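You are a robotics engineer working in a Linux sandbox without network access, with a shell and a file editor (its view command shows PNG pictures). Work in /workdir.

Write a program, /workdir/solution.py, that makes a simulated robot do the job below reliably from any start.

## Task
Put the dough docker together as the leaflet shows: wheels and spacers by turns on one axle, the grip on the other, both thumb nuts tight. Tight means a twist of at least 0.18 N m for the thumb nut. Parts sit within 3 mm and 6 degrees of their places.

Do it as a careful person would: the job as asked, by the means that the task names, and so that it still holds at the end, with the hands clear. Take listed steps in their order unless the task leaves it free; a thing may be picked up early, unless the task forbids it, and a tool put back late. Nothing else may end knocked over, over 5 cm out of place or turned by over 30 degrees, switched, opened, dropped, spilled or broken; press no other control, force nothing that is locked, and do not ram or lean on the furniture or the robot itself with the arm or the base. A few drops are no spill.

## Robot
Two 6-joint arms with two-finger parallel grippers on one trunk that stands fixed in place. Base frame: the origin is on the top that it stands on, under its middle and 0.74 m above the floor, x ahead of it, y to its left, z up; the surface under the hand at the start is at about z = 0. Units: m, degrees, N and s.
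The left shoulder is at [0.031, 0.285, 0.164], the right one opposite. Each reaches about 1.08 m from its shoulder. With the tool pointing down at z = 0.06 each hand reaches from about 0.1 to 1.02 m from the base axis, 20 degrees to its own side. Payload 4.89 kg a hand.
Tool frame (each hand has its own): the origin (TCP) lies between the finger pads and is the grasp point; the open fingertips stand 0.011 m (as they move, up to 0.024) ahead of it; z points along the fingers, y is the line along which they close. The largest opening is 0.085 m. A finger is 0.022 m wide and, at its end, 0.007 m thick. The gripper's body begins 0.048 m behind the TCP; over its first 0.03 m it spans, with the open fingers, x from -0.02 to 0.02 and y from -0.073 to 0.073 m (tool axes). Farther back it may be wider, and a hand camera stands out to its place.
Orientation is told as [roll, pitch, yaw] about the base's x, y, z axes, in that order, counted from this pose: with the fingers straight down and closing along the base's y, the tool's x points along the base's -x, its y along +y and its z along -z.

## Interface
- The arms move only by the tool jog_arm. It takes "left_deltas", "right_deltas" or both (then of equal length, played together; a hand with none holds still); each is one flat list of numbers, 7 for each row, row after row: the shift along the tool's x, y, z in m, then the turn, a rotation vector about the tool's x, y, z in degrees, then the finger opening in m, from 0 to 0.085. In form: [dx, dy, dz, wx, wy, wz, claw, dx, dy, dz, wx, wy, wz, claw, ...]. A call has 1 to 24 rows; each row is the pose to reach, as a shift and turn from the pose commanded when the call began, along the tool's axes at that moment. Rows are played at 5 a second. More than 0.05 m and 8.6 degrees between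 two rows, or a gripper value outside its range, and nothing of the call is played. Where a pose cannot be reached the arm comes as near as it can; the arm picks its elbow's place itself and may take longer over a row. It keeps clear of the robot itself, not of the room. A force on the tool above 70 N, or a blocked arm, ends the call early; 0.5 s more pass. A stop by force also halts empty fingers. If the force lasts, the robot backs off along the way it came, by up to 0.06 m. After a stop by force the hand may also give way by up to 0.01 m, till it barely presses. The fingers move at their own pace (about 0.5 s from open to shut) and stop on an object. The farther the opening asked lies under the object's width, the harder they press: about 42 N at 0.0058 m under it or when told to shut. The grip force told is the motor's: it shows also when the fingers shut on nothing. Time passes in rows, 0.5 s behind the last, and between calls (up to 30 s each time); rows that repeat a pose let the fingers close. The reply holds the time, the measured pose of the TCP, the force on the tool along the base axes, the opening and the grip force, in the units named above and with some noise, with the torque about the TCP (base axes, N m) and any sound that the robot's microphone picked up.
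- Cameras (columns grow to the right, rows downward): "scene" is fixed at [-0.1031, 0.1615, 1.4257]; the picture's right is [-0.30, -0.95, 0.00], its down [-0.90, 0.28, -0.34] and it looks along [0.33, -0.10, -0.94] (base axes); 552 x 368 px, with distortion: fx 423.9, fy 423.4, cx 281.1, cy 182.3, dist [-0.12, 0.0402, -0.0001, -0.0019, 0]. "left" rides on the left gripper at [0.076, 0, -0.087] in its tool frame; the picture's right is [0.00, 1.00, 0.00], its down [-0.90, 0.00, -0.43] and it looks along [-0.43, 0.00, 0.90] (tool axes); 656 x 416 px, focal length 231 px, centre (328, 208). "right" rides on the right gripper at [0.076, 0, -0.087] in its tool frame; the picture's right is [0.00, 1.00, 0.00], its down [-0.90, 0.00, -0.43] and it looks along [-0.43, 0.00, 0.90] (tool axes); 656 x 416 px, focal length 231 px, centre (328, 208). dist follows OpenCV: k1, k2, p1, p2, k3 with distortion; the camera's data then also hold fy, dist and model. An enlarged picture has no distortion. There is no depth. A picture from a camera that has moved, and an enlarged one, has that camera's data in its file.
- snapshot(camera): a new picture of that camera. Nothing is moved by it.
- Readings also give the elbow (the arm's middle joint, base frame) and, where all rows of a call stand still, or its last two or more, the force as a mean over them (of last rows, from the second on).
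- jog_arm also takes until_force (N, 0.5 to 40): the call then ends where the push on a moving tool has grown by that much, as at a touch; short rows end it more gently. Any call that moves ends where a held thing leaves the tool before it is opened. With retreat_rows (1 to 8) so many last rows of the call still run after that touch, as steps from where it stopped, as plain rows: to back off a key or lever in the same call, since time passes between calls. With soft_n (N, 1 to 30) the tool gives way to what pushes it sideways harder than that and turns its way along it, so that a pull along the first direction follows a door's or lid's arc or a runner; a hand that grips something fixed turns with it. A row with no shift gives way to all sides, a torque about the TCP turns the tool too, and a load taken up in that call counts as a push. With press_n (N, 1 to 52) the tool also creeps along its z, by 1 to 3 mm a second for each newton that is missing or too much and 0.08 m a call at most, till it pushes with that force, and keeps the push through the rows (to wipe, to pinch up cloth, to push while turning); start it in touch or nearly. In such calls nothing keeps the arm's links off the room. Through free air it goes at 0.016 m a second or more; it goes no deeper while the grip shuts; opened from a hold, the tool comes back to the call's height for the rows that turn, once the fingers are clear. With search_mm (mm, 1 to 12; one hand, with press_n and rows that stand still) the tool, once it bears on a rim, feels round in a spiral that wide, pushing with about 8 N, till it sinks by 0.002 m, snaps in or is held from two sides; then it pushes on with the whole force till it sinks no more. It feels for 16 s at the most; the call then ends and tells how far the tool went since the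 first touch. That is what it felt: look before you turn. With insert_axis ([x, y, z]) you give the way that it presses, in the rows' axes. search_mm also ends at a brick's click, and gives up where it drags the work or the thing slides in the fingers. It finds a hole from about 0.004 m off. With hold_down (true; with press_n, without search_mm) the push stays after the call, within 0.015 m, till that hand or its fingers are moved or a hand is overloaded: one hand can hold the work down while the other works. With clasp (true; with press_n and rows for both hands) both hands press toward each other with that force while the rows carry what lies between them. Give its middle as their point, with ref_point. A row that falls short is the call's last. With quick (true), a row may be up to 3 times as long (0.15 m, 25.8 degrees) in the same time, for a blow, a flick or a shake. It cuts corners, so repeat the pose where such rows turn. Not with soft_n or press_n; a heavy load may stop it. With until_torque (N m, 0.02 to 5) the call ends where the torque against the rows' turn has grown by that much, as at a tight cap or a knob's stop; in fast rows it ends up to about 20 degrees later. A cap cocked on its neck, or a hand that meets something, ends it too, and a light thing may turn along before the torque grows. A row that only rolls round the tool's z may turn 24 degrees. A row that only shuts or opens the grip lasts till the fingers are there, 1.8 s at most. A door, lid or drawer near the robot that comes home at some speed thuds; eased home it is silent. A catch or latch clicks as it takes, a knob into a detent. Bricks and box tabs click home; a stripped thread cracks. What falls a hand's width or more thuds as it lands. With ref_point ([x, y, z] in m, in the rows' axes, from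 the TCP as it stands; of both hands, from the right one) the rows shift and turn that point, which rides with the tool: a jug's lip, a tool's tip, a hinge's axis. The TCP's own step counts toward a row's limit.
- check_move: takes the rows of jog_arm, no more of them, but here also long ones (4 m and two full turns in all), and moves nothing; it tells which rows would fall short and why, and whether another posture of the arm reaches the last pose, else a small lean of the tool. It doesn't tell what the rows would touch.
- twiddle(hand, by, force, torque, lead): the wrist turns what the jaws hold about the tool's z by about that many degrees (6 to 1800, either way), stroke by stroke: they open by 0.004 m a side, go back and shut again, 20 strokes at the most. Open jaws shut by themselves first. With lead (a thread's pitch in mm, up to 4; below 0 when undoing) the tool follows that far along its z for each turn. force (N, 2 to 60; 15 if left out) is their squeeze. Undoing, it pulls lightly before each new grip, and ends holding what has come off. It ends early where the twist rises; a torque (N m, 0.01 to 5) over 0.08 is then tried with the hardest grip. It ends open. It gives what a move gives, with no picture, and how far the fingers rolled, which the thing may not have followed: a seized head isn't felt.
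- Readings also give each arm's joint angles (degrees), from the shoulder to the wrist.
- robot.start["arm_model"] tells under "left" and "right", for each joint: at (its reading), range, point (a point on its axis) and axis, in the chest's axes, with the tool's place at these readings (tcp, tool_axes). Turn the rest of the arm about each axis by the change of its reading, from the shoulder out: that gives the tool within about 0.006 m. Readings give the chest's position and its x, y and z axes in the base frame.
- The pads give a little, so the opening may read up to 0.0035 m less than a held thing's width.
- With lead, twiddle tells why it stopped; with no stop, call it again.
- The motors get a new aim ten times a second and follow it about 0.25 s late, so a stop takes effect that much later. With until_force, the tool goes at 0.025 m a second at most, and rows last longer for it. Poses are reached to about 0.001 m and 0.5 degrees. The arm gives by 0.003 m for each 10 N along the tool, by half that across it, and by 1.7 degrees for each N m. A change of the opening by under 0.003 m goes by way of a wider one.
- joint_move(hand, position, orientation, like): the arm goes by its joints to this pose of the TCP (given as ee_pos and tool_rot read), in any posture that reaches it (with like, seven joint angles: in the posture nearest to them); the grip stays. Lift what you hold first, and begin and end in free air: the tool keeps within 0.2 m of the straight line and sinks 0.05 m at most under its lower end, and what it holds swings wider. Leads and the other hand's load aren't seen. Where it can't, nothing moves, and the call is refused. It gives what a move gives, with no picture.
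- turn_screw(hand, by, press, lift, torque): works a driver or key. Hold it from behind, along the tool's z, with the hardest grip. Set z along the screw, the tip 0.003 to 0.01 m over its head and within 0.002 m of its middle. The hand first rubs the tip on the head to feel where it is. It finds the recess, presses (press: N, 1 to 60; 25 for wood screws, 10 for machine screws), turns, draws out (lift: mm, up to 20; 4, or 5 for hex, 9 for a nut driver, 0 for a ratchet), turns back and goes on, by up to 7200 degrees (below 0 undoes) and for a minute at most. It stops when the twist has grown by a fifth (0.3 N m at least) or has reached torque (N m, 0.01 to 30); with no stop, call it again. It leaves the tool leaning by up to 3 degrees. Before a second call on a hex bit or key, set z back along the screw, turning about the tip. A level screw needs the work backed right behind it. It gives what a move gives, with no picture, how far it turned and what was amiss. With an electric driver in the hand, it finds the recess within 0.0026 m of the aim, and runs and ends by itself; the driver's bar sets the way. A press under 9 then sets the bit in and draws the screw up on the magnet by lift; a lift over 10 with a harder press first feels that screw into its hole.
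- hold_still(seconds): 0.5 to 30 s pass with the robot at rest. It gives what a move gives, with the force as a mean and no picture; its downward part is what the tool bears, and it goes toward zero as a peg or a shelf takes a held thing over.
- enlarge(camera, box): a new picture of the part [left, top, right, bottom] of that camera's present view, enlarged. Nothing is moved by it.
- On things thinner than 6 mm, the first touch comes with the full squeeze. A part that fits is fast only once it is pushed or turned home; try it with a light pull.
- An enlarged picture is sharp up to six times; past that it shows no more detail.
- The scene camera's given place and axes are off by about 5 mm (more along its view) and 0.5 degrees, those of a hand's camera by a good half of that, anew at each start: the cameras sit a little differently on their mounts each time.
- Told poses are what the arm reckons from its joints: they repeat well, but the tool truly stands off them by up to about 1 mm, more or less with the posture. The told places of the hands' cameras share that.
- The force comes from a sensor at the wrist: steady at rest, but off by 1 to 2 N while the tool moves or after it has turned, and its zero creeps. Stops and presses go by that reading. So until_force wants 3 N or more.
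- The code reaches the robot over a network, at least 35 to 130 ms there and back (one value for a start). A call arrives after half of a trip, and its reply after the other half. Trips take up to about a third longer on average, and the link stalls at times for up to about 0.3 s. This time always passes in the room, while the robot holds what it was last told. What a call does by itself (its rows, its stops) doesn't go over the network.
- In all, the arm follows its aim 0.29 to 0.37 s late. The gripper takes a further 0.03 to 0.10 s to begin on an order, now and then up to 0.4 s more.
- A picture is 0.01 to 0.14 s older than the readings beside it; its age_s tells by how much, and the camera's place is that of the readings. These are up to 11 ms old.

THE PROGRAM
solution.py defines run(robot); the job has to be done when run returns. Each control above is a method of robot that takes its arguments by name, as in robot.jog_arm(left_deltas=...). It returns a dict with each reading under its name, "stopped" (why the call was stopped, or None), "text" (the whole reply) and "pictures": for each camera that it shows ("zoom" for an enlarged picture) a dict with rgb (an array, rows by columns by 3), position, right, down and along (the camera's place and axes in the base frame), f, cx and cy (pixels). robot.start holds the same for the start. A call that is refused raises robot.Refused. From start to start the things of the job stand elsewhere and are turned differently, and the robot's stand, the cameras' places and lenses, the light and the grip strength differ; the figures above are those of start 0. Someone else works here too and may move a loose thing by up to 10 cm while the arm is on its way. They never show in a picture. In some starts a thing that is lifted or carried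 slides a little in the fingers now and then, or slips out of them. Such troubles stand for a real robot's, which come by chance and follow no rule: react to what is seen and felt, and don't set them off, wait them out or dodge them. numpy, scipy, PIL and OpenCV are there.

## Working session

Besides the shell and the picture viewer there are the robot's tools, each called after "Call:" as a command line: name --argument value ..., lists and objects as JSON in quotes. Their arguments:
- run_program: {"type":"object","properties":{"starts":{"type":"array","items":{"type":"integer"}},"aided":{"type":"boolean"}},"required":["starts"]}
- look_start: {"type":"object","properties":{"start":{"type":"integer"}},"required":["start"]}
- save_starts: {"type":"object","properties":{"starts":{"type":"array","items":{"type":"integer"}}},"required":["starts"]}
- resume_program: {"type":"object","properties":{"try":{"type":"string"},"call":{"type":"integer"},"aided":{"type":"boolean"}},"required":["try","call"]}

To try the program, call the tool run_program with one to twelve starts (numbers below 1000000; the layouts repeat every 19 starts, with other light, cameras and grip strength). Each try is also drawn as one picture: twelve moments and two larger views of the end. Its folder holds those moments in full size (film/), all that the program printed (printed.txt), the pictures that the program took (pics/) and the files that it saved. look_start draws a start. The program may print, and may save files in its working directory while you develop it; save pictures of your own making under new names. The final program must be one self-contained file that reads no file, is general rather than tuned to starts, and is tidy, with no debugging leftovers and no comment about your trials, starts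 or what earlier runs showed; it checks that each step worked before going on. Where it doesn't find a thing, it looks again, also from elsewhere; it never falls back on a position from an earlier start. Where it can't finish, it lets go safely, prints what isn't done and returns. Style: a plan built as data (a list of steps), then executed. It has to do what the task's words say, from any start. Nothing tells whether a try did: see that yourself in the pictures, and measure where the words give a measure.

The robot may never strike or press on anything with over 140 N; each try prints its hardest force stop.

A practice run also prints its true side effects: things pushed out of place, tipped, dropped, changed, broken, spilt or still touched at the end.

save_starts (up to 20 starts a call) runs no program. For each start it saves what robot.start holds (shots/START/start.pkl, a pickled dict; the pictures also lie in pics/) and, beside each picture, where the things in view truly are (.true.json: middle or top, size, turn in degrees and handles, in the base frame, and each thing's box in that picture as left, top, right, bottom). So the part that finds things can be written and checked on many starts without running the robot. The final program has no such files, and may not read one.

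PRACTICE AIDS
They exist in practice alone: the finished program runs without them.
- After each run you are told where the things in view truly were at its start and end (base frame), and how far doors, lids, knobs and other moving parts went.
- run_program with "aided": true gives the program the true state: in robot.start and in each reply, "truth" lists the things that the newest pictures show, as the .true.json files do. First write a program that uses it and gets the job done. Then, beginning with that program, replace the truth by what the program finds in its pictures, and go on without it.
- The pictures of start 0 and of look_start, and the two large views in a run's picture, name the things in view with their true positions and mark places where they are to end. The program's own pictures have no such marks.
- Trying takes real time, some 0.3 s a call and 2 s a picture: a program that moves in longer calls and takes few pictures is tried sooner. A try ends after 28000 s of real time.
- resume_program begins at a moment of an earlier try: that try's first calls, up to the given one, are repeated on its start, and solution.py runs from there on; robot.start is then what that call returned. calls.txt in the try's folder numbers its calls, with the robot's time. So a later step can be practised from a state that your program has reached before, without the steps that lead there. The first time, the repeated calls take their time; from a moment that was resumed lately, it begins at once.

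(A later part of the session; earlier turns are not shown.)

```bash
cd /workdir && cat src/h_plan.py src/i_scene.py
```

```text
# ---------------------------------------------------------------- choosing poses and ways that are clear

FINGER_MARGIN, HAND_MARGIN, ARM_MARGIN, SELF_MARGIN = 0.0012, 0.005, 0.015, 0.02
AMPLE = 0.012  # more room than this is no better
APPROACH = 0.045
HOVER = STUD_TOP + 0.012  # the height of a part's underside before it is lowered
THREADED = SHOULDER - 0.012  # a part lowered to here can only slide on down its axle

# Poses of the left hand as x, y, z, yaw and lean; the right hand mirrors them.
SURVEY = [(0.40, 0.22, 0.30, 0, 0), (0.38, 0.20, 0.24, 55, 0), (0.38, 0.20, 0.24, -55, 0),
          (0.34, 0.14, 0.23, 0, -15), (0.28, 0.15, 0.27, 0, 22), (0.36, 0.32, 0.25, 0, 22)]
FURTHER = [(0.42, 0.48, 0.25, 0, 0), (0.30, 0.52, 0.25, 50, 0), (0.24, 0.24, 0.22, 30, 10), (0.22, 0.10, 0.22, -40, 10),
           (0.30, 0.04, 0.24, -90, 0), (0.40, 0.06, 0.26, -130, 0)]
PARKS = [(0.35, 0.47, 0.28, 0, 0), (0.44, 0.46, 0.30, 0, 0), (0.48, 0.42, 0.34, 0, 0), (0.40, 0.34, 0.36, 0, 0)]
WAYPOINTS = [(*place, yaw, 0) for place in ((0.3, 0.1, 0.25), (0.34, 0.26, 0.25), (0.4, 0.15, 0.32)) for yaw in (-120, 0, 100)]


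def pose_of(hand, x, y, z, yaw, lean):
    return Pose(np.array([x, y * SIDE[hand], z]), tool_down(yaw * SIDE[hand], lean))


@dataclass
class Hold:
    """How a part is taken."""
    height: float  # of the fingers on its axis
    depths: tuple  # how far their tips may pass that point
    opening: float  # on the way there
    rise: float = 12 * MM  # straight up, till it is free


HOLDS = {WHEEL: Hold(0, (6 * MM, 5 * MM, 4 * MM, 3 * MM), 72 * MM),
         SPACER: Hold(0, (8 * MM, 6 * MM, 4.5 * MM, 3 * MM), 35 * MM),
         GRIP: Hold(36 * MM, (10 * MM, 8 * MM, 6 * MM), 44 * MM, rise=32 * MM),
         NUT: Hold(3 * MM, (6 * MM, 4.5 * MM, 3 * MM, MM), 40 * MM),
         PLATE: Hold(0, (5.5 * MM, 3.5 * MM, 1.2 * MM), 54 * MM)}


def load_balls(held):
    """Balls in the tool's axes that fill a held part."""
    shape = held.shape
    if shape is PLATE:
        rows = [(x, y, 0, 0.004) for x in np.linspace(-0.064, 0.064, 9) for y in (-0.016, 0.016)]
    elif shape is GRIP:
        rows = [(0, 0, z, 0.0147) for z in np.linspace(-0.038, 0.038, 5)]
    else:
        rows = [(*((shape.width - shape.height) / 2 * way), shape.height / 2) for way in SPIKES]
    return placed(held.pose, np.array(rows))


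class Space:
    """The room that one arm has among solids, with the other arm at rest."""

    def __init__(self, hand, solids, other_joints):
        self.hand, self.solids, self.other = hand, solids, whole_arm(OTHER[hand], other_joints)

    def finger_room(self, pose, openings):
        balls = placed(pose, np.vstack([finger_balls(opening) for opening in openings]))
        return gap_to_solids(balls, self.solids) - FINGER_MARGIN

    def room(self, poses, opening, held=None):
        """The least clearance beyond the margins at any of the poses; below 0 if one is blocked or out of reach."""
        riding = [hand_balls(opening) + [0, 0, 0, HAND_MARGIN], finger_balls(opening) + [0, 0, 0, FINGER_MARGIN]]
        riding = np.vstack(riding + ([load_balls(held)] if held else []))
        moving, least = [], 1.0
        for pose in poses:
            q = joints_for(self.hand, pose)
            if q is None:
                return -1.0
            (near, far), hand = arm_balls(self.hand, q), placed(pose, riding)
            moving += [near[3:], far + [0, 0, 0, ARM_MARGIN], hand]
            least = min(least, gap_to_balls(np.vstack([far[-5:], hand]), near) - HAND_MARGIN,
                        gap_to_balls(np.vstack([near, far, hand]), self.other) - SELF_MARGIN)
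        return min(least, gap_to_solids(np.vstack(moving), self.solids))

    def way(self, start, goal, opening, held=None):
        """Rows from one pose to another, direct if there is room, else by way of other poses; None if there is no way."""
        ends = [(end.p, self.room([end], opening, held) - MM) for end in (start, goal)]

        def clear(pose):
            wanted = [room + 0.2 * max(np.linalg.norm(pose.p - place) - 0.03, 0) for place, room in ends]
            return self.room([pose], opening, held) >= min(0.7 * AMPLE, *wanted)

        stops = [goal, *retreats(start), *retreats(goal), *(pose_of(self.hand, *spot) for spot in WAYPOINTS)]
        stops = dict(enumerate(stop for stop in stops if joints_for(self.hand, stop) is not None and clear(stop)))
        queue = [(0, 0, 0, start, [])] if ends[1][1] > -2 * MM else []
        queue += [(hop(self.hand, start, stop) + hop(self.hand, stop, goal), k, 0, start, []) for k, stop in stops.items() if queue and k]
        heapq.heapify(queue)
        while queue:
            cost, k, _, last, path = heapq.heappop(queue)
            leg = k in stops and along_joints(self.hand, last, stops[k])
            if leg and all(clear(a.toward(b, share)) for a, b in zip([last] + leg, leg) for share in (1, 0.33, 0.67)):
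                if k == 0:
                    return path + leg
                here = stops.pop(k)
                for n, stop in stops.items():
                    extra = hop(self.hand, here, stop) + hop(self.hand, stop, goal) - hop(self.hand, here, goal)
                    heapq.heappush(queue, (cost + extra + 0.3, n, k, here, path + leg + leg[-1:]))
        return None


def retreats(pose):
    """Poses above and behind a pose of the tool."""
    behind = backed_off(pose, 0.05)
    return [behind] + [Pose(at_height(p, z), pose.R) for p in (pose.p, behind.p) for z in (0.12, 0.18, 0.26) if z > p[2] + 0.02]


def hop(hand, start, end):
    return effort(hand, joints_for(hand, start, 10), end)


def effort(hand, joints, pose):
    """About how many seconds it takes to get to a pose, or None if it is out of reach."""
    q = joints_for(hand, pose)
    if q is None:
        return None
    start = forward(hand, joints)
    return max(np.linalg.norm(pose.p - start.p) / 0.2, np.abs(q - joints).max() / 40, start.gap(pose)[1] / 40)


def cramp(room):
    """The cost of having little room."""
    return 6 * (1 - min(room, AMPLE) / AMPLE) ** 2


def cheapest(options, surcharge):
    """Yield options (cost, choice) by their whole cost; surcharge gives an extra cost and a result, or None."""
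    waiting = []
    for cost, choice in sorted((option for option in options if option[0] is not None), key=lambda option: option[0]) + [(np.inf, None)]:
        while waiting and waiting[0][0] <= cost:
            yield heapq.heappop(waiting)[::2]
        priced = surcharge(choice) if choice else None
        if priced:
            heapq.heappush(waiting, (cost + priced[0], id(choice), priced[1]))


def backed_off(tool, distance):
    return tool.shifted(-distance * tool.R[:, 2])


def underside(tool, held):
    """The height of the lowest point of the fingers and of what they hold."""
    return min([tool.p[2] - 0.017] + ([(placed(tool, load_balls(held)) @ [0, 0, 1, -1]).min()] if held else []))


def lookouts(space, joints, target, points, opening, held=None, unlike=()):
    """Poses above all parts from which the camera sees the points round a target, and not from the sides in unlike."""
    options = []
    for yaw, lean, distance in itertools.product(range(-180, 180, 15), (0, -25, 25, 50), (0.085, 0.13, 0.18, 0.23)):
        for x, y in ((0.076, 0), (0.076, 0.05), (0.076, -0.05), (0.0, 0), (0.13, 0)):
            R = tool_down(yaw, lean)
            pose = Pose(target - R @ [x, y, distance], R)
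            sight = pose.out(CAMERA_MOUNT.p) - target
            if underside(pose, held) > STUD_TOP + 0.005 and all(angle(sight, side) > 24 for side in unlike):
                seconds = effort(space.hand, joints, pose)
                options.append((seconds and seconds + 22 * distance + angle(sight, UP) / 12 + abs(lean) / 25, pose))

    def surcharge(pose):
        room = space.room([pose], opening, held)
        if room < AMPLE:
            return None
        camera = pose @ CAMERA_MOUNT
        local = camera.into(points)
        screens = finger_boxes(pose, opening) + space.solids + (Thing(held.shape, pose @ held.pose).solids() if held else [])
        lost = hidden(points, camera.p, screens) | np.any(np.abs(local[:, :2]) > local[:, 2:] * [1.3, 0.85], axis=1)
        return 12 * lost.mean(), pose

    return (pose for _, pose in cheapest(options, surcharge))


@dataclass
class Grasp:
    tool: Pose
    opening: float  # of the fingers on their way there
    held: Thing  # the part in the tool's axes
    lift: list  # the shifts of the tool that take it away


def finger_places(space, tool, shape, slide):
    """Places near a pose of the tool where the fingers have room round a part: cost, pose and opening, the best first."""
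    hold = HOLDS[shape]
    places = [(500 * (hold.depths[0] - depth) + 150 * abs(aside) + 200 * (hold.opening - opening), depth, aside, opening)
              for depth in hold.depths for aside in {0, slide, -slide} for opening in (hold.opening, shape.width + 8 * MM)]
    for cost, depth, aside, opening in sorted(places):
        pose = Pose(tool.out([aside, 0, depth - fingertip(shape.width)]), tool.R)
        if space.finger_room(pose, (shape.width, opening)) >= 0:
            yield cost, pose, opening


def lifts(space, tool, shape):
    """Clear ways out with a part: straight up at first, then up, back or away from the arm's foot."""
    outward = unit(at_height(tool.p - ARM_BASE[space.hand], 0))
    for way in (UP, -tool.R[:, 2], unit(outward + UP), unit(outward + 0.3 * UP)):
        lift = [HOLDS[shape].rise * UP + distance * way for distance in (0, 0.015, 0.04, 0.07)]
        if space.room([tool.shifted(shift) for shift in lift], shape.width) >= 0:
            yield lift


def grasps(space, joints, thing, bonus):
    """Ways to take a part, the cheapest first; bonus prices a grasp for what follows, or rules it out."""
    shape, options = thing.shape, []
    for part, lean in itertools.product(ways_up(thing), range(-180, 180, 15) if shape is NUT else range(-90, 91, 15)):
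        by_one_spike = shape is WHEEL and abs(lean) > 15  # a leaning pad is too short for two
        spins = (0, 180) if shape is PLATE else np.arange(0, 360, shape.period or 15) + (0 if by_one_spike else 15)
        for spin in spins:
            tool = part @ Pose(HOLDS[shape].height * UP, tool_down(spin, lean))
            seconds = effort(space.hand, joints, tool) if angle(tool.R[:, 2], -UP) < 62 else None
            slide = 6 * MM if by_one_spike or shape in (SPACER, NUT) else 0
            options.append((seconds and 0.4 * seconds + abs(lean) / 7 + (lean < 0), (part, tool, slide)))

    def surcharge(choice):
        part, tool, slide = choice
        if space.room([backed_off(tool, 0.03)], shape.width) < -0.01:
            return None
        for cost, pose, opening in itertools.islice(finger_places(space, tool, shape, slide), 2):
            own = gap_to_solids(placed(pose, hand_balls(shape.width)), thing.solids())
            if min(own, space.room([backed_off(pose, back) for back in np.linspace(0, APPROACH, 5)], opening)) >= 0:
                grasp = Grasp(pose, opening, Thing(shape, pose.inverse() @ part), next(lifts(space, pose, shape), None))
                extra = grasp.lift and bonus(grasp)
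                if extra is not None:
                    return cost + extra + cramp(2 * space.room([backed_off(pose, 0.006).shifted(0.006 * UP)], opening)), grasp
        return None

    return cheapest(options, surcharge)


def ways_up(thing):
    """The poses of a part with z at an end that may go on top; a round part gets its y level."""
    pose = thing.pose
    if not thing.shape.period and angle(thing.axis, UP) % 180 > 1:
        level = unit(np.cross(UP, thing.axis))
        pose = Pose(pose.p, np.column_stack([np.cross(level, thing.axis), level, thing.axis]))
    if thing.shape is NUT:
        return [pose]
    return [end for end in (pose, pose @ Pose(np.zeros(3), turn([1, 0, 0], 180))) if end.R[2, 2] > -0.3]


def tool_for(held, place, bottom):
    """The pose of the tool that has the held part upright over a place, its underside at a height."""
    return Pose(at_height(place.p, bottom + held.shape.height / 2), place.R) @ held.pose.inverse()


def settings(space, joints, held, place, seat):
    """Ways to lower a held part on its place: the cost, the place turned to suit, and how low its underside can be taken."""
    shape = held.shape
    turned = [Pose(place.p, turn(UP, spin) @ place.R) for spin in ((0,) if shape is PLATE else range(0, 360, 15))]
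    options = [(effort(space.hand, joints, tool_for(held, place, HOVER)), place) for place in turned]
    opening = shape.width + 0.01

    def surcharge(place):
        lowest = HOVER
        for bottom in np.linspace(STUD_TOP, seat, 2 + int((STUD_TOP - seat) / 0.005)):
            tool = tool_for(held, place, bottom)
            if space.room([tool, backed_off(tool, APPROACH / 2), backed_off(tool, APPROACH)], opening) < 0:
                break
            lowest = bottom
        room = space.room([tool_for(held, place, HOVER)], shape.width)
        if lowest > max(seat + MM, THREADED) or room < 0:
            return None
        return cramp(room) + 30 * (lowest - seat), (place, lowest)

    return cheapest(options, surcharge)


def longest_roll(space, point):
    """The first and the last yaw of the longest clear turn of the upright tool at a point, in the sense that tightens."""
    best, run = [], []
    for yaw in range(360, -360, -8):
        pose = Pose(point, tool_down(yaw))
        run = run + [yaw] if space.room([pose, backed_off(pose, APPROACH)], HOLDS[NUT].opening) >= 0 else []
        best = max(best, run, key=len)
    return (best[0], best[-1]) if best else (0, 0)


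@dataclass
class Teamwork:
    """One hand turns a nut between two yaws, while the other holds a part on the other axle from the side."""
    hand: str
    first_yaw: float
    last_yaw: float
    hold: Pose


def teamworks(spaces, joints, point, post, shape):
    """Ways to turn a nut with the tool at a point while the frame is held at a part on a post, the cheapest first."""
    options = []
    for hand, yaw, lean, height in itertools.product(HANDS, range(0, 360, 10), (-75, -60, -45, 45, 60, 75), (0.042, 0.071, 0.1)):
        hold = backed_off(Pose(at_height(post, height), tool_down(yaw, lean)), fingertip(shape.width) - 10 * MM)
        seconds = effort(OTHER[hand], joints[OTHER[hand]], hold)
        askew = angle(at_height(hold.R[:, 2], 0), at_height(point - post, 0))
        options.append((seconds and 0.3 * seconds + (askew / 45) ** 2 + 20 * height + (lean < 0), (hand, hold)))

    def surcharge(choice):
        hand, hold = choice
        space = spaces[OTHER[hand]]
        room = space.room([backed_off(hold, back) for back in np.linspace(0, APPROACH, 4)], HOLDS[shape].opening)
        if room < 0 or space.finger_room(hold, [shape.width + 5 * MM]) < 0:
            return None
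        first_yaw, last_yaw = longest_roll(Space(hand, spaces[hand].solids, joints_for(OTHER[hand], hold)), point)
        sweep = first_yaw - last_yaw
        return (cramp(3 * room) + 2000 / sweep - 2000 / 360, Teamwork(hand, first_yaw, last_yaw, hold)) if sweep >= 64 else None

    return (team for _, team in cheapest(options, surcharge))


def free_spots(solids, shape):
    """A few points near the middle where a part can lie on flat, free ground."""
    patch = np.vstack([np.zeros(3), *(share * (shape.size + 0.022) * np.array(SPIKES) for share in (0.5, 1))])
    spots = []
    for spot in sorted(grid(0.02, 0.12, 0.2, 0) + [0.3, 0, 0], key=lambda spot: np.hypot(spot[0] - 0.3, spot[1])):
        for ground in (0, BOARD_TOP):
            gaps = np.min([solid.distance(at_height(spot, ground + 0.004) + patch) for solid in solids], axis=0)
            if np.all(np.abs(gaps - 0.004) < MM) and gap_to_solids(np.array([[*spot[:2], 0.12, 0.08]]), solids) > 0:
                spots.append(at_height(spot, ground))
    return spots[:9:3]


def layings(space, joints, grasp, spots):
    """Poses of the tool that lay the held part down on one of the spots, as nearly upright as may be."""
    shape, options = grasp.held.shape, []
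    for spot, yaw, pivot in itertools.product(spots, range(0, 360, 30), range(-120, 121, 30)):
        R = turn(UP, yaw) @ grasp.tool.R @ turn([0, 1, 0], pivot)
        tilt = angle(R @ grasp.held.axis, UP)
        rest = shape.height / 2 * abs(np.cos(np.radians(tilt))) + shape.width / 2 * np.sin(np.radians(tilt))
        tool = Pose(spot + (rest + 2 * MM) * UP - R @ grasp.held.pose.p, R)
        if angle(R[:, 2], -UP) < 62 and (pivot == 0 or shape is not PLATE) and (tilt < 100 or shape is not NUT):
            seconds = effort(space.hand, joints, tool)
            options.append((seconds and 0.4 * seconds + (tilt if shape is NUT else min(tilt, 180 - tilt)) / 10, tool))

    def surcharge(tool):
        for fall in (0, 3 * MM):
            pose = tool.shifted(fall * UP)
            if space.room([pose, backed_off(pose, APPROACH), pose.shifted(0.05 * UP)], shape.width + 0.01) >= 0:
                return 500 * fall, pose
        return None

    return cheapest(options, surcharge)


# ---------------------------------------------------------------- what is known of the table

PLACES = {**AXLES, "axles": np.zeros(3)}
RAILS = np.array([-15 * MM, 85 * MM, 0])  # where the side plate lies on its board
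SURE, LIKELY, GONE = 0.45, 0.3, 0.15  # matches
ENOUGH = 70  # a picture with fewer samples of a large thing's edges tells nothing sure


class Lost(Setback):
    """A thing is not where it was last seen."""


@dataclass(frozen=True)
class Step:
    action: str
    part: Shape
    axle: str
    seat: float  # the height of the part's underside after the step

    def __str__(self):
        return f"{self.action.replace('_', ' ')}: {self.part.name}, {self.axle}, {self.seat / MM:.0f} mm up"

    def seated(self, excess=0.0, spin=0.0):
        """The part at its place, or so far above it, in the frame's axes."""
        return Thing(self.part, upright(PLACES[self.axle] + (self.seat + excess + self.part.height / 2) * UP, spin))


def assembled(parts):
    """The frame with parts on it as one shape. A wheel may turn, so its spikes only count as hiding things."""
    if not parts:
        return FRAME
    rims, tubes, solids = list(FRAME.rims), list(FRAME.tubes), list(FRAME.solids)
    for part in parts:
        spiked = part.shape is WHEEL
        rims += [edge + np.outer([1, 0, 0, 0], part.pose.p) for edge in part.shape.rims[:-1 if spiked else None]]
        tubes += [] if spiked else [bar + np.r_[part.pose.p, np.zeros(5)] for bar in part.shape.tubes]
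        solids += part.solids()
    return replace(FRAME, name="docker", rims=rims, tubes=tubes, solids=solids)


def surroundings(thing, margin=0.008):
    """Points all round a thing."""
    return thing.pose.p + (thing.shape.size + margin) * np.vstack([SPIKES, UP, -UP])


class Scene:
    """Where the things were last seen."""

    def __init__(self, backdrop_solids):
        self.furniture = CAMERA_POST + backdrop_solids
        self.boards, self.loose, self.doubtful = [], [], []
        self.docker = None
        self.fitted = {}  # for each step begun, its part on the frame, in the frame's axes

    def solids(self, *but):
        things = [thing for thing in (*self.boards, self.docker, *self.loose) if thing and thing not in but]
        return [TABLE, *self.furniture, *(solid for thing in things for solid in thing.solids())]

    def place(self, step):
        return self.docker.pose @ upright(PLACES[step.axle])

    def note(self, step, part):
        """Note how a step's part sits on the frame; None if it does not."""
        self.fitted = {key: value for key, value in {**self.fitted, step: part}.items() if value}
        self.docker.shape = assembled(self.fitted.values())

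    def excess(self, step):
        """How far a step's part is above its seat."""
        return self.fitted[step].pose.p[2] - step.seated().pose.p[2]

    def count(self, shape):
        """How many loose parts of a shape are surely known."""
        return sum(part.shape is shape and part not in self.doubtful for part in self.loose)

    def take_stock(self, views, wanted):
        """Find the docker and the wanted numbers of loose parts anew; returns whether all were surely found."""
        chart, solids = Chart(views, self.furniture), list(self.furniture)
        docker = assembled(self.fitted.values())
        found, sure, self.doubtful = {}, True, []
        for shape, count in {BOARD: 2, docker: 1, **wanted}.items():
            matches = chart.find(shape, count, solids) if count else []
            found[shape] = [thing for thing, _ in matches]
            self.doubtful += [thing for thing, score in matches if score < SURE]
            sure &= sum(score >= SURE for _, score in matches) == count
            solids += [solid for thing in found[shape] if shape is not BOARD for solid in thing.solids()]
        rails = [board.pose.out(RAILS) for board in self.boards if board.shape is PEG_BOARD] + [plate.pose.p for plate in found[PLATE]]
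        self.boards = with_rails(found[BOARD], rails[0]) if rails and found[BOARD] else found[BOARD]
        self.docker = next(iter(found[docker]), self.docker)
        self.loose = [part for shape in wanted for part in found[shape]]
        return sure

    def track(self, views, covers=(), ends=(0,)):
        """Measure the docker's pose anew; returns whether the newest picture shows enough of it for that."""
        solids = self.solids(self.docker) + list(covers)
        if len(views[-1].outline(self.docker, solids)[0]) < ENOUGH:
            return False
        found, _ = locate(self.docker, views, solids, 0.006, ends)
        if match(found, views[-1:], solids) < LIKELY:
            raise Lost("the frame is not where it was")
        self.docker.pose = found.pose
        return True

    def check_tall(self, view):
        """Make sure that the things that a hand could run into still stand where they did, as far as they are in sight."""
        for thing in [self.docker] + [part for part in self.loose if part.shape is GRIP]:
            solids = self.solids(thing)
            if len(view.outline(thing, solids)[0]) >= ENOUGH and match(settle(thing, [view], solids), [view], solids) < GONE:
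                raise Lost(f"the {thing.shape.name} has been moved")


def with_rails(boards, place):
    """The boards, with the rails and the peg on the one where the rails come nearest to a place."""
    board, pose = min(((board, board.pose @ upright([0, 0, 0], end)) for board in boards for end in (0, 180)),
                      key=lambda option: np.linalg.norm(option[1].out(RAILS) - place))
    return [Thing(PEG_BOARD, pose) if other is board else other for other in boards]
```

```bash
cd /workdir && cat src/j_job.py
```

```text
# ---------------------------------------------------------------- the job

PITCH, THREAD = MM, 6 * MM  # a nut takes the thread this far above its seat
SNUG, TIGHT, TWIST = 0.15, 0.21, 0.28  # N m; a thumb nut is tight from 0.18 on
DRIFT = 0.003  # N m by which the wrist's sensor may be off for each degree that it has rolled


def first(options, count=12):
    return itertools.islice(options, count)


class Job:
    def __init__(self, robot, plan):
        self.arms, self.scene, self.plan = Arms(robot), None, plan
        self.held = dict.fromkeys(HANDS)  # a part in the tool's axes
        self.taken = None  # the last grasp
        self.failed = []  # poses of the tool that did not work
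        self.stale = True
        self.chance = np.random.default_rng(0)

    # ---- getting about

    def space(self, hand, *but):
        return Space(hand, self.scene.solids(*but), self.arms.joints(OTHER[hand]))

    def width(self, hand):
        return self.held[hand].shape.width if self.held[hand] else self.arms.claw[hand]

    def go(self, hand, goal, beyond=()):
        """Move to a pose on a clear way, if there is one and the poses beyond it are in reach too."""
        path = self.space(hand).way(self.arms.pose(hand), goal, self.width(hand), self.held[hand])
        while path:
            leg, path = path[:ROWS_PER_CALL - 1], path[ROWS_PER_CALL - 1:]
            if not self.arms.reaches(hand, [*leg[3::4], leg[-1], *(() if path else beyond)]):
                return False
            self.arms.follow(hand, leg)
        return path is not None

    def parks(self, hand):
        space = self.space(hand)
        return sorted((pose_of(hand, *spot) for spot in PARKS), key=lambda pose: -min(space.room([pose], WIDE), 2 * AMPLE))

    def park(self, hand):
        parks = self.parks(hand)
        if self.arms.pose(hand).gap(parks[0])[0] > 0.01 and not any(self.go(hand, pose) for pose in parks):
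            raise Setback(f"the {hand} hand finds no way aside")

    def space_when_parked(self, hand, *but):
        return Space(hand, self.scene.solids(*but), joints_for(OTHER[hand], self.parks(OTHER[hand])[0]))

    # ---- looking

    def look(self, hand, points=None):
        view = self.arms.view(hand, points)
        view.screens += finger_boxes(self.arms.pose(OTHER[hand]), self.arms.opening(OTHER[hand]))
        if self.held[hand]:
            view.screens += Thing(self.held[hand].shape, view.tool @ self.held[hand].pose).solids()
        return view

    def go_and_face(self, hand, target, points, unlike=(), near=None):
        """Move to where the camera sees the points round a target."""
        joints = self.arms.joints(hand) if near is None else joints_for(hand, near)
        options = lookouts(self.space(hand), joints, target, points, self.width(hand), self.held[hand], unlike)
        if not any(self.go(hand, pose) for pose in first(options)):
            raise Setback(f"the {hand} hand finds no place to look from")

    def first_survey(self):
        """Both hands look over the table together; the same pictures tell where the cameras sit and the leaflet stands."""
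        views = {hand: [] for hand in HANDS}
        for spot in SURVEY:
            ends = {hand: (self.arms.pose(hand), pose_of(hand, *spot)) for hand in HANDS}
            count = max(len(along_joints(hand, *ends[hand])) for hand in HANDS)
            stop = self.arms.play({hand: along_joints(hand, *ends[hand], count) + [ends[hand][1]] for hand in HANDS})
            if stop:
                raise Setback(f"the survey was stopped: {stop}")
            for hand in HANDS:
                views[hand].append(self.look(hand))
        points = {}
        for hand in HANDS:
            self.arms.mount[hand], points[hand] = calibrate(views[hand])
        self.scene = Scene(backdrop(np.vstack(list(points.values()))))
        return sum(views.values(), [])

    def tour(self, spots):
        """Pictures from near those of the spots that the hands can get to, never twice the same."""
        views = []
        for hand in HANDS:
            self.park(OTHER[hand])
            poses = [pose_of(hand, *(spot + self.chance.uniform(-1, 1, 5) * (0.02, 0.02, 0.01, 12, 4))) for spot in spots]
            views += [self.look(hand) for pose in poses if self.go(hand, pose)]
        return views

    def survey(self, step):
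        """Find all that is still needed; if something is missing, look from further places and on the frame itself."""
        needed = [other.part for other in self.plan if not self.scene or other not in self.scene.fitted]
        wanted = {shape: needed.count(shape) - sum(bool(held and held.shape is shape) for held in self.held.values())
                  for shape in (GRIP, PLATE, WHEEL, SPACER, NUT)}
        views = self.tour(SURVEY) if self.scene else self.first_survey()
        if not self.scene.take_stock(views, wanted):
            self.scene.take_stock(views + self.tour(FURTHER), wanted)
        if not self.scene.docker:
            raise Lost("the frame was not found")
        self.stale = False
        if self.taken and step not in self.scene.fitted and self.scene.count(step.part) < wanted[step.part]:
            hand = max(HANDS, key=lambda hand: SIDE[hand] * self.scene.place(step).p[1])
            self.park(OTHER[hand])
            self.sits_on_axle(hand, step)

    def inspect(self, hand, part):
        """Look at a loose part closely from two sides."""
        top = part.pose.p + (abs(part.axis[2]) * part.shape.height / 2 + 0.002) * UP
        views = []
        for _ in range(2):
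            self.go_and_face(hand, top, top + part.shape.size * np.array(SPIKES), [view.camera.p - top for view in views])
            if not views:
                self.scene.check_tall(self.look(hand))
            views.append(self.look(hand, surroundings(part, 0.012)))
        found, score = locate(part, views, self.scene.solids(part))
        if score < SURE:
            raise Lost(f"the {part.shape.name} is not where it was")
        part.pose = found.pose
        return views

    def look_at_docker(self, hand, step):
        corners = itertools.product((-0.085, 0.085), (-0.035, 0.035), (step.seat, STUD_TOP))
        return self.look(hand, self.scene.docker.pose.out(list(corners)))

    def see_docker(self, hand, step, near):
        """Measure the docker's pose from a place near a pose of the tool; returns the picture."""
        target = at_height(self.scene.place(step).p, STUD_TOP)
        tops = self.scene.docker.pose.out([[x, y, STUD_TOP + 0.003] for x in (-0.068, 0, 0.068) for y in (-0.02, 0.02)])
        views = []
        for _ in range(3):
            self.go_and_face(hand, target, tops, [view.camera.p - target for view in views], near)
            views.append(self.look_at_docker(hand, step))
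            if self.scene.track(views, ends=(0,) if self.scene.fitted else (0, 180)):
                return views[-1]
        raise Setback("the frame is not in sight")

    def see_held(self, hand):
        """Measure how the part lies between the fingers; returns whether that is about as expected."""
        held = self.held[hand]
        view = self.arms.view(hand, self.arms.pose(hand).out(surroundings(held)))
        found, score = locate_in_hand(held, view)
        if score < LIKELY:
            self.put_back(hand)
            raise Lost(f"the {held.shape.name} does not lie in the hand as it should")
        self.held[hand] = found
        return np.linalg.norm(found.pose.p - held.pose.p) < 3 * MM and angle(found.axis, held.axis) < 6

    def sits_on_axle(self, hand, step):
        """Note how a step's part sits on its axle; returns whether it is there."""
        self.scene.note(step, None)
        views = []
        for _ in range(3):
            part, tool = Thing(step.part, self.scene.docker.pose @ step.seated().pose), self.arms.pose(hand)
            top = part.pose.p + (step.part.height / 2 + 0.002) * UP
            if views or angle(tool.R[:, 2], -UP) > 20 or np.linalg.norm((tool.p - top)[:2]) > 0.04:
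                self.go_and_face(hand, top, top + step.part.width / 2 * np.array(SPIKES), [UP] + [view.camera.p - top for view in views])
            views.append(self.look_at_docker(hand, step))
            self.scene.track(views, part.solids())
            found, score = locate_on_axle(Thing(step.part, self.scene.docker.pose @ step.seated().pose), views, self.scene.solids())
            if score > SURE:
                local = self.scene.docker.pose.inverse() @ found.pose
                self.scene.note(step, step.seated(local.p[2] - step.seated().pose.p[2], bearing(local.R[:, 0]) if step.part is NUT else 0))
                return True
        return False

    def see_on_axle(self, hand, step):
        if not self.sits_on_axle(hand, step):
            raise Lost(f"the {step.part.name} is not on the frame")

    # ---- taking a part

    def grasps(self, hand, part, sequel):
        """Grasps of a loose part; sequel gives the ways to go on from a grasp, each with its cost."""
        space, joints, costs = self.space_when_parked(hand, part), self.arms.joints(hand), {}

        def bonus(grasp):
            key = tuple(np.round(grasp.held.pose.R[:, 0 if part.shape is PLATE else 2], 1))
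            if key not in costs:
                costs[key] = next(sequel(space, joints, grasp), [None])[0]
            shyness = sum(4 for pose in self.failed if np.all(np.less(pose.gap(grasp.tool), (0.02, 25))))
            return costs[key] and costs[key] + shyness

        return (grasp for _, grasp in grasps(space, joints, part, bonus))

    def grasps_for(self, hand, part, step):
        """Grasps after which a part can be set on its place."""
        return self.grasps(hand, part, lambda space, joints, grasp: settings(space, joints, grasp.held, self.scene.place(step), step.seat))

    def choose(self, step):
        """A hand and a loose part for a step: the flattest part that a hand on its side can take and set on, if any."""
        def awkwardness(choice):
            hand, part = choice
            return max(0, -SIDE[hand] * part.pose.p[1]) + 0.1 * (1 - abs(part.axis[2])) + (part in self.scene.doubtful)

        choices = sorted(((hand, part) for part in self.scene.loose if part.shape is step.part for hand in HANDS), key=awkwardness)
        if not choices:
            raise Lost(f"no {step.part.name} was found")
        return next((choice for choice in choices if any(self.grasps_for(*choice, step))), choices[0])

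    def take(self, step):
        """Get a part for a step into a hand; one that can't be set on from where it lies is laid elsewhere first."""
        for _ in range(3):
            hand, part = self.choose(step)
            self.park(OTHER[hand])
            self.arms.claw[hand] = WIDE
            views = self.inspect(hand, part)
            if self.pick(hand, part, views, self.grasps_for(hand, part, step)):
                return hand
            self.lay_elsewhere(hand, part, views)
        raise Setback(f"no way to take a {step.part.name}")

    def lay_elsewhere(self, hand, part, views):
        spots = free_spots(self.scene.solids(part), part.shape)
        if not self.pick(hand, part, views, self.grasps(hand, part, lambda *grasp: layings(*grasp, spots))):
            raise Setback(f"no way to grasp the {part.shape.name}")
        if not self.lay_down(hand, spots):
            self.put_back(hand)

    def pick(self, hand, part, views, options):
        """Take up an inspected part by the first of the grasps that the hand gets to; returns whether there was one."""
        for grasp in first(options):
            self.arms.claw[hand] = grasp.opening
            if self.go(hand, backed_off(grasp.tool, APPROACH), [grasp.tool, grasp.tool.shifted(grasp.lift[-1])]):
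                break
        else:
            return False
        self.failed.append(grasp.tool)
        solids, view = self.scene.solids(part), self.look(hand, surroundings(part))
        found = settle(part, views + [view], solids)
        if match(found, [view], solids) < LIKELY:
            raise Lost(f"the {part.shape.name} has been moved")
        grasp.tool = found.pose @ part.pose.inverse() @ grasp.tool
        self.reach_for(hand, part.shape, grasp.tool)
        self.shut_on(hand, part.shape, grasp.tool)
        self.scene.loose.remove(part)
        self.held[hand], self.taken = Thing(part.shape, self.arms.pose(hand).inverse() @ grasp.tool @ grasp.held.pose), grasp
        self.arms.follow(hand, along_line(self.arms.pose(hand), grasp.tool.shifted(grasp.lift[0]), 0.008)
                         + [grasp.tool.shifted(shift) for shift in grasp.lift[1:]])
        self.failed.pop()
        return True

    def reach_for(self, hand, shape, tool):
        """Bring the open fingers round a part."""
        self.arms.line(hand, backed_off(tool, 0.022))
        if self.arms.feel(hand, tool, 6) and self.arms.pose(hand).gap(tool)[0] > 2 * MM:
            raise Lost(f"the fingers met something on their way to the {shape.name}")

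    def shut_on(self, hand, shape, tool):
        self.arms.line(hand, tool)
        opening = self.arms.claw[hand]
        self.arms.set_claw(hand, SHUT)
        if not self.grips(hand, shape):
            self.arms.set_claw(hand, opening)
            raise Lost(f"the fingers did not shut on the {shape.name}")

    def grips(self, hand, shape):
        return abs(self.arms.opening(hand) - shape.width) < 3.5 * MM

    def let_go(self, hand, shape):
        """Open the fingers a little and draw them off."""
        self.held[hand] = None
        self.arms.set_claw(hand, shape.width + 0.01)
        self.arms.line(hand, backed_off(self.arms.pose(hand), APPROACH), 0.015)

    def set_down(self, hand, tool):
        """Lower the held part from above a pose of the tool till it touches, and leave it there."""
        held = self.held[hand]
        if not self.arms.feel(hand, tool.shifted(8 * MM * UP), 5):
            self.arms.feel(hand, tool.shifted(-2 * MM * UP), 5, 2 * MM)
        self.scene.loose.append(Thing(held.shape, self.arms.pose(hand) @ held.pose))
        self.let_go(hand, held.shape)

    def lay_down(self, hand, spots):
        """Set the held part down on one of the spots; returns whether there was a way."""
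        for _, tool in first(layings(self.space(hand), self.arms.joints(hand), self.taken, spots)):
            if self.go(hand, tool.shifted(0.05 * UP), [tool]):
                self.set_down(hand, tool)
                return True
        return False

    def put_back(self, hand):
        """Set the held part down where it was taken, or else on free ground."""
        tool, lift = self.taken.tool, self.taken.lift
        if self.go(hand, tool.shifted(lift[-1])):
            self.arms.line(hand, tool.shifted(lift[0]), 0.015)
            self.set_down(hand, tool)
        elif not self.lay_down(hand, free_spots(self.scene.solids(), self.held[hand].shape)):
            raise Setback(f"no place to set the {self.held[hand].shape.name} down")

    # ---- putting a part on

    def setting(self, hand, step):
        """Ways to lower the held part on the step's place."""
        options = settings(self.space(hand), self.arms.joints(hand), self.held[hand], self.scene.place(step), step.seat)
        options = [choice for _, choice in first(options, 6)]
        if not options:
            self.put_back(hand)
            raise Setback(f"no way to set the {step.part.name} on")
        return options

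    def go_over_place(self, hand, step):
        for place, lowest in self.setting(hand, step):
            if self.go(hand, tool_for(self.held[hand], place, HOVER), [tool_for(self.held[hand], place, lowest)]):
                return place, lowest
        raise Setback(f"no way to bring the {step.part.name} over its place")

    def hover(self, hand, step):
        """Bring the held part right over its place; returns that place and how low the part can be taken."""
        place, _ = self.setting(hand, step)[0]
        view = self.see_docker(hand, step, tool_for(self.held[hand], place, HOVER))
        for _ in range(3):
            place, lowest = self.go_over_place(hand, step)
            if self.see_held(hand):
                break
        self.scene.track([view, self.look_at_docker(hand, step)])
        seen = self.scene.place(step)
        return seen if step.part is PLATE else Pose(seen.p, place.R), lowest

    def lower(self, hand, place, lowest, passed):
        """Lower the held part till it touches; if its underside has not passed a height by then, feel round for the way."""
        held = self.held[hand]

        def caught():
            return self.grips(hand, held.shape) and (self.arms.pose(hand) @ held.pose).p[2] - held.shape.height / 2 > passed

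        for height in (HOVER - 4 * MM, STUD_TOP + 2 * MM):
            self.arms.line(hand, tool_for(held, place, height))
        self.arms.feel(hand, tool_for(held, place, lowest - MM), 5, np.clip((STUD_TOP - lowest) / 20, MM, 3 * MM))
        if caught():
            self.arms.search(hand)
        if caught():
            raise Setback(f"the {held.shape.name} does not go on")

    def put_on(self, step, excess=0.0):
        """Take a part and set it on the frame, where it comes to rest so far above its seat."""
        hand = next((hand for hand in HANDS if self.held[hand]), None) or self.take(step)
        self.park(OTHER[hand])
        place, lowest = self.hover(hand, step)
        self.lower(hand, place, lowest, max(step.seat + excess + 1.5 * MM, THREADED + 4 * MM))
        self.let_go(hand, step.part)
        self.see_on_axle(hand, step)

    def slide_on(self, step):
        if step not in self.scene.fitted:
            self.put_on(step)
        if abs(self.scene.excess(step)) > 2.5 * MM:
            raise Setback(f"the {step.part.name} is not on its seat")
        self.scene.note(step, step.seated())

    # ---- screwing a nut on

    def screw_on(self, step):
        if step not in self.scene.fitted:
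            self.put_on(step, THREAD)
        brace = next(other for other in self.plan if other.axle != step.axle)
        team = self.hold_frame(step, brace)
        self.go_over_nut(step, team)
        self.see_on_axle(team.hand, step)
        self.go_over_nut(step, team)
        tight = self.run_down(step, team)
        self.let_go(team.hand, NUT)
        self.see_on_axle(team.hand, step)
        self.park(team.hand)
        self.let_go(OTHER[team.hand], brace.part)
        if not tight or self.scene.excess(step) > 2 * MM:
            raise Setback("the nut is not tight yet")
        self.scene.note(step, step.seated())

    def on_nut(self, step, yaw):
        """The pose of the upright tool with its pads on the nut's rim."""
        nut = self.scene.docker.pose @ self.scene.fitted[step].pose
        return Pose(nut.p + (fingertip(NUT.width) - 2 * MM) * UP, tool_down(yaw))

    def over_nut(self, step, team):
        return [backed_off(self.on_nut(step, yaw), APPROACH) for yaw in np.linspace(team.first_yaw, team.last_yaw, 4)]

    def go_over_nut(self, step, team):
        self.arms.claw[team.hand] = HOLDS[NUT].opening
        if not any(self.go(team.hand, pose) for pose in self.over_nut(step, team)):
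            raise Setback("no way to the nut")

    def hold_frame(self, step, brace):
        """Take hold of the part of another step, so that the frame can't turn with a nut and the other hand gets to that."""
        spaces = {hand: self.space_when_parked(hand) for hand in HANDS}
        joints = {hand: self.arms.joints(hand) for hand in HANDS}
        point, post = self.on_nut(step, 0).p - self.scene.excess(step) * UP, self.scene.place(brace).p
        for team in first(teamworks(spaces, joints, point, post, brace.part), 30):
            helper = OTHER[team.hand]
            space = Space(team.hand, self.scene.solids(), joints_for(helper, team.hold))
            if any(space.way(self.parks(team.hand)[0], pose, HOLDS[NUT].opening) for pose in self.over_nut(step, team)):
                self.park(team.hand)
                self.arms.claw[helper] = HOLDS[brace.part].opening
                if self.go(helper, backed_off(team.hold, APPROACH), [team.hold]):
                    break
        else:
            raise Setback("no way to hold the frame while the nut is turned")
        self.scene.check_tall(self.look(helper))
        self.reach_for(helper, brace.part, team.hold)
        self.shut_on(helper, brace.part, team.hold)
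        return team

    def run_down(self, step, team):
        """Turn a nut stroke by stroke, slowly once it is snug; returns whether it came tight."""
        hand, flats = team.hand, bearing((self.scene.docker.pose @ self.scene.fitted[step].pose).R[:, 0]) + 15
        yaw = team.last_yaw + (bearing(-self.arms.pose(hand).R[:, 0]) - team.last_yaw + 10) % 360 - 10
        self.reach_for(hand, NUT, self.on_nut(step, yaw))
        total, snug, tight = 0, False, False
        while not tight and total < 360 * (THREAD / PITCH + 3):
            self.arms.claw[hand] = HOLDS[NUT].opening
            start = team.first_yaw - (team.first_yaw - flats) % 30
            self.arms.roll(hand, yaw - start, wait=4)
            zero, sweep = self.arms.twist(hand), min(start - team.last_yaw, 300)
            self.shut_on(hand, NUT, self.on_nut(step, start))
            if snug:
                tight, snug = self.wring(hand, sweep, zero), False
            else:
                snug = self.spin(hand, sweep)
            turned = (start - bearing(-self.arms.pose(hand).R[:, 0]) + 15) % 360 - 15
            yaw = flats = start - turned
            total += max(turned, 30)
            self.scene.note(step, step.seated(max(self.scene.excess(step) - PITCH * turned / 360, 0)))
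        return tight

    def spin(self, hand, sweep):
        """Turn a nut fast, in parts too short for the sensor to drift far; returns whether it came snug."""
        count = int(np.ceil(sweep / 100))
        part = sweep / count
        return any(self.arms.roll(hand, part, wait=1, sink=PITCH * part / 360, until_torque=SNUG) for _ in range(count))

    def wring(self, hand, sweep, zero):
        """Turn a nut on in small steps till the twist is ample, unless it runs free; returns whether it is tight."""
        most = 0
        for turned in range(3, int(min(sweep, 60)), 3):
            self.arms.roll(hand, 3)
            most = max(most, self.arms.twist(hand) - zero - DRIFT * turned)
            if most > TWIST or (turned > 6 and most < SNUG / 3):
                break
        return most > TIGHT

    # ---- when things go wrong

    def withdraw(self):
        """Raise the hands clear of the parts, and note what they have lost."""
        for hand in HANDS:
            if self.held[hand] and not self.grips(hand, self.held[hand].shape):
                self.held[hand], self.stale = None, True
            tool = self.arms.pose(hand)
            if not self.held[hand] and tool.p[2] < 0.16:
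                if self.arms.claw[hand] == SHUT:
                    self.arms.set_claw(hand, min(self.arms.opening(hand) + 0.01, WIDE))
                tool = backed_off(tool, APPROACH)
                self.arms.line(hand, tool, 0.015)
            if underside(tool, self.held[hand]) < HOVER:
                self.arms.line(hand, tool.shifted((HOVER - underside(tool, self.held[hand])) * UP), 0.015)
            self.arms.claw[hand] = SHUT if self.held[hand] else WIDE

    def finish(self):
        """Set down what the hands hold, and move them aside."""
        self.withdraw()
        for hand in HANDS:
            if self.held[hand]:
                self.put_back(hand)
        for hand in HANDS:
            self.park(hand)
```

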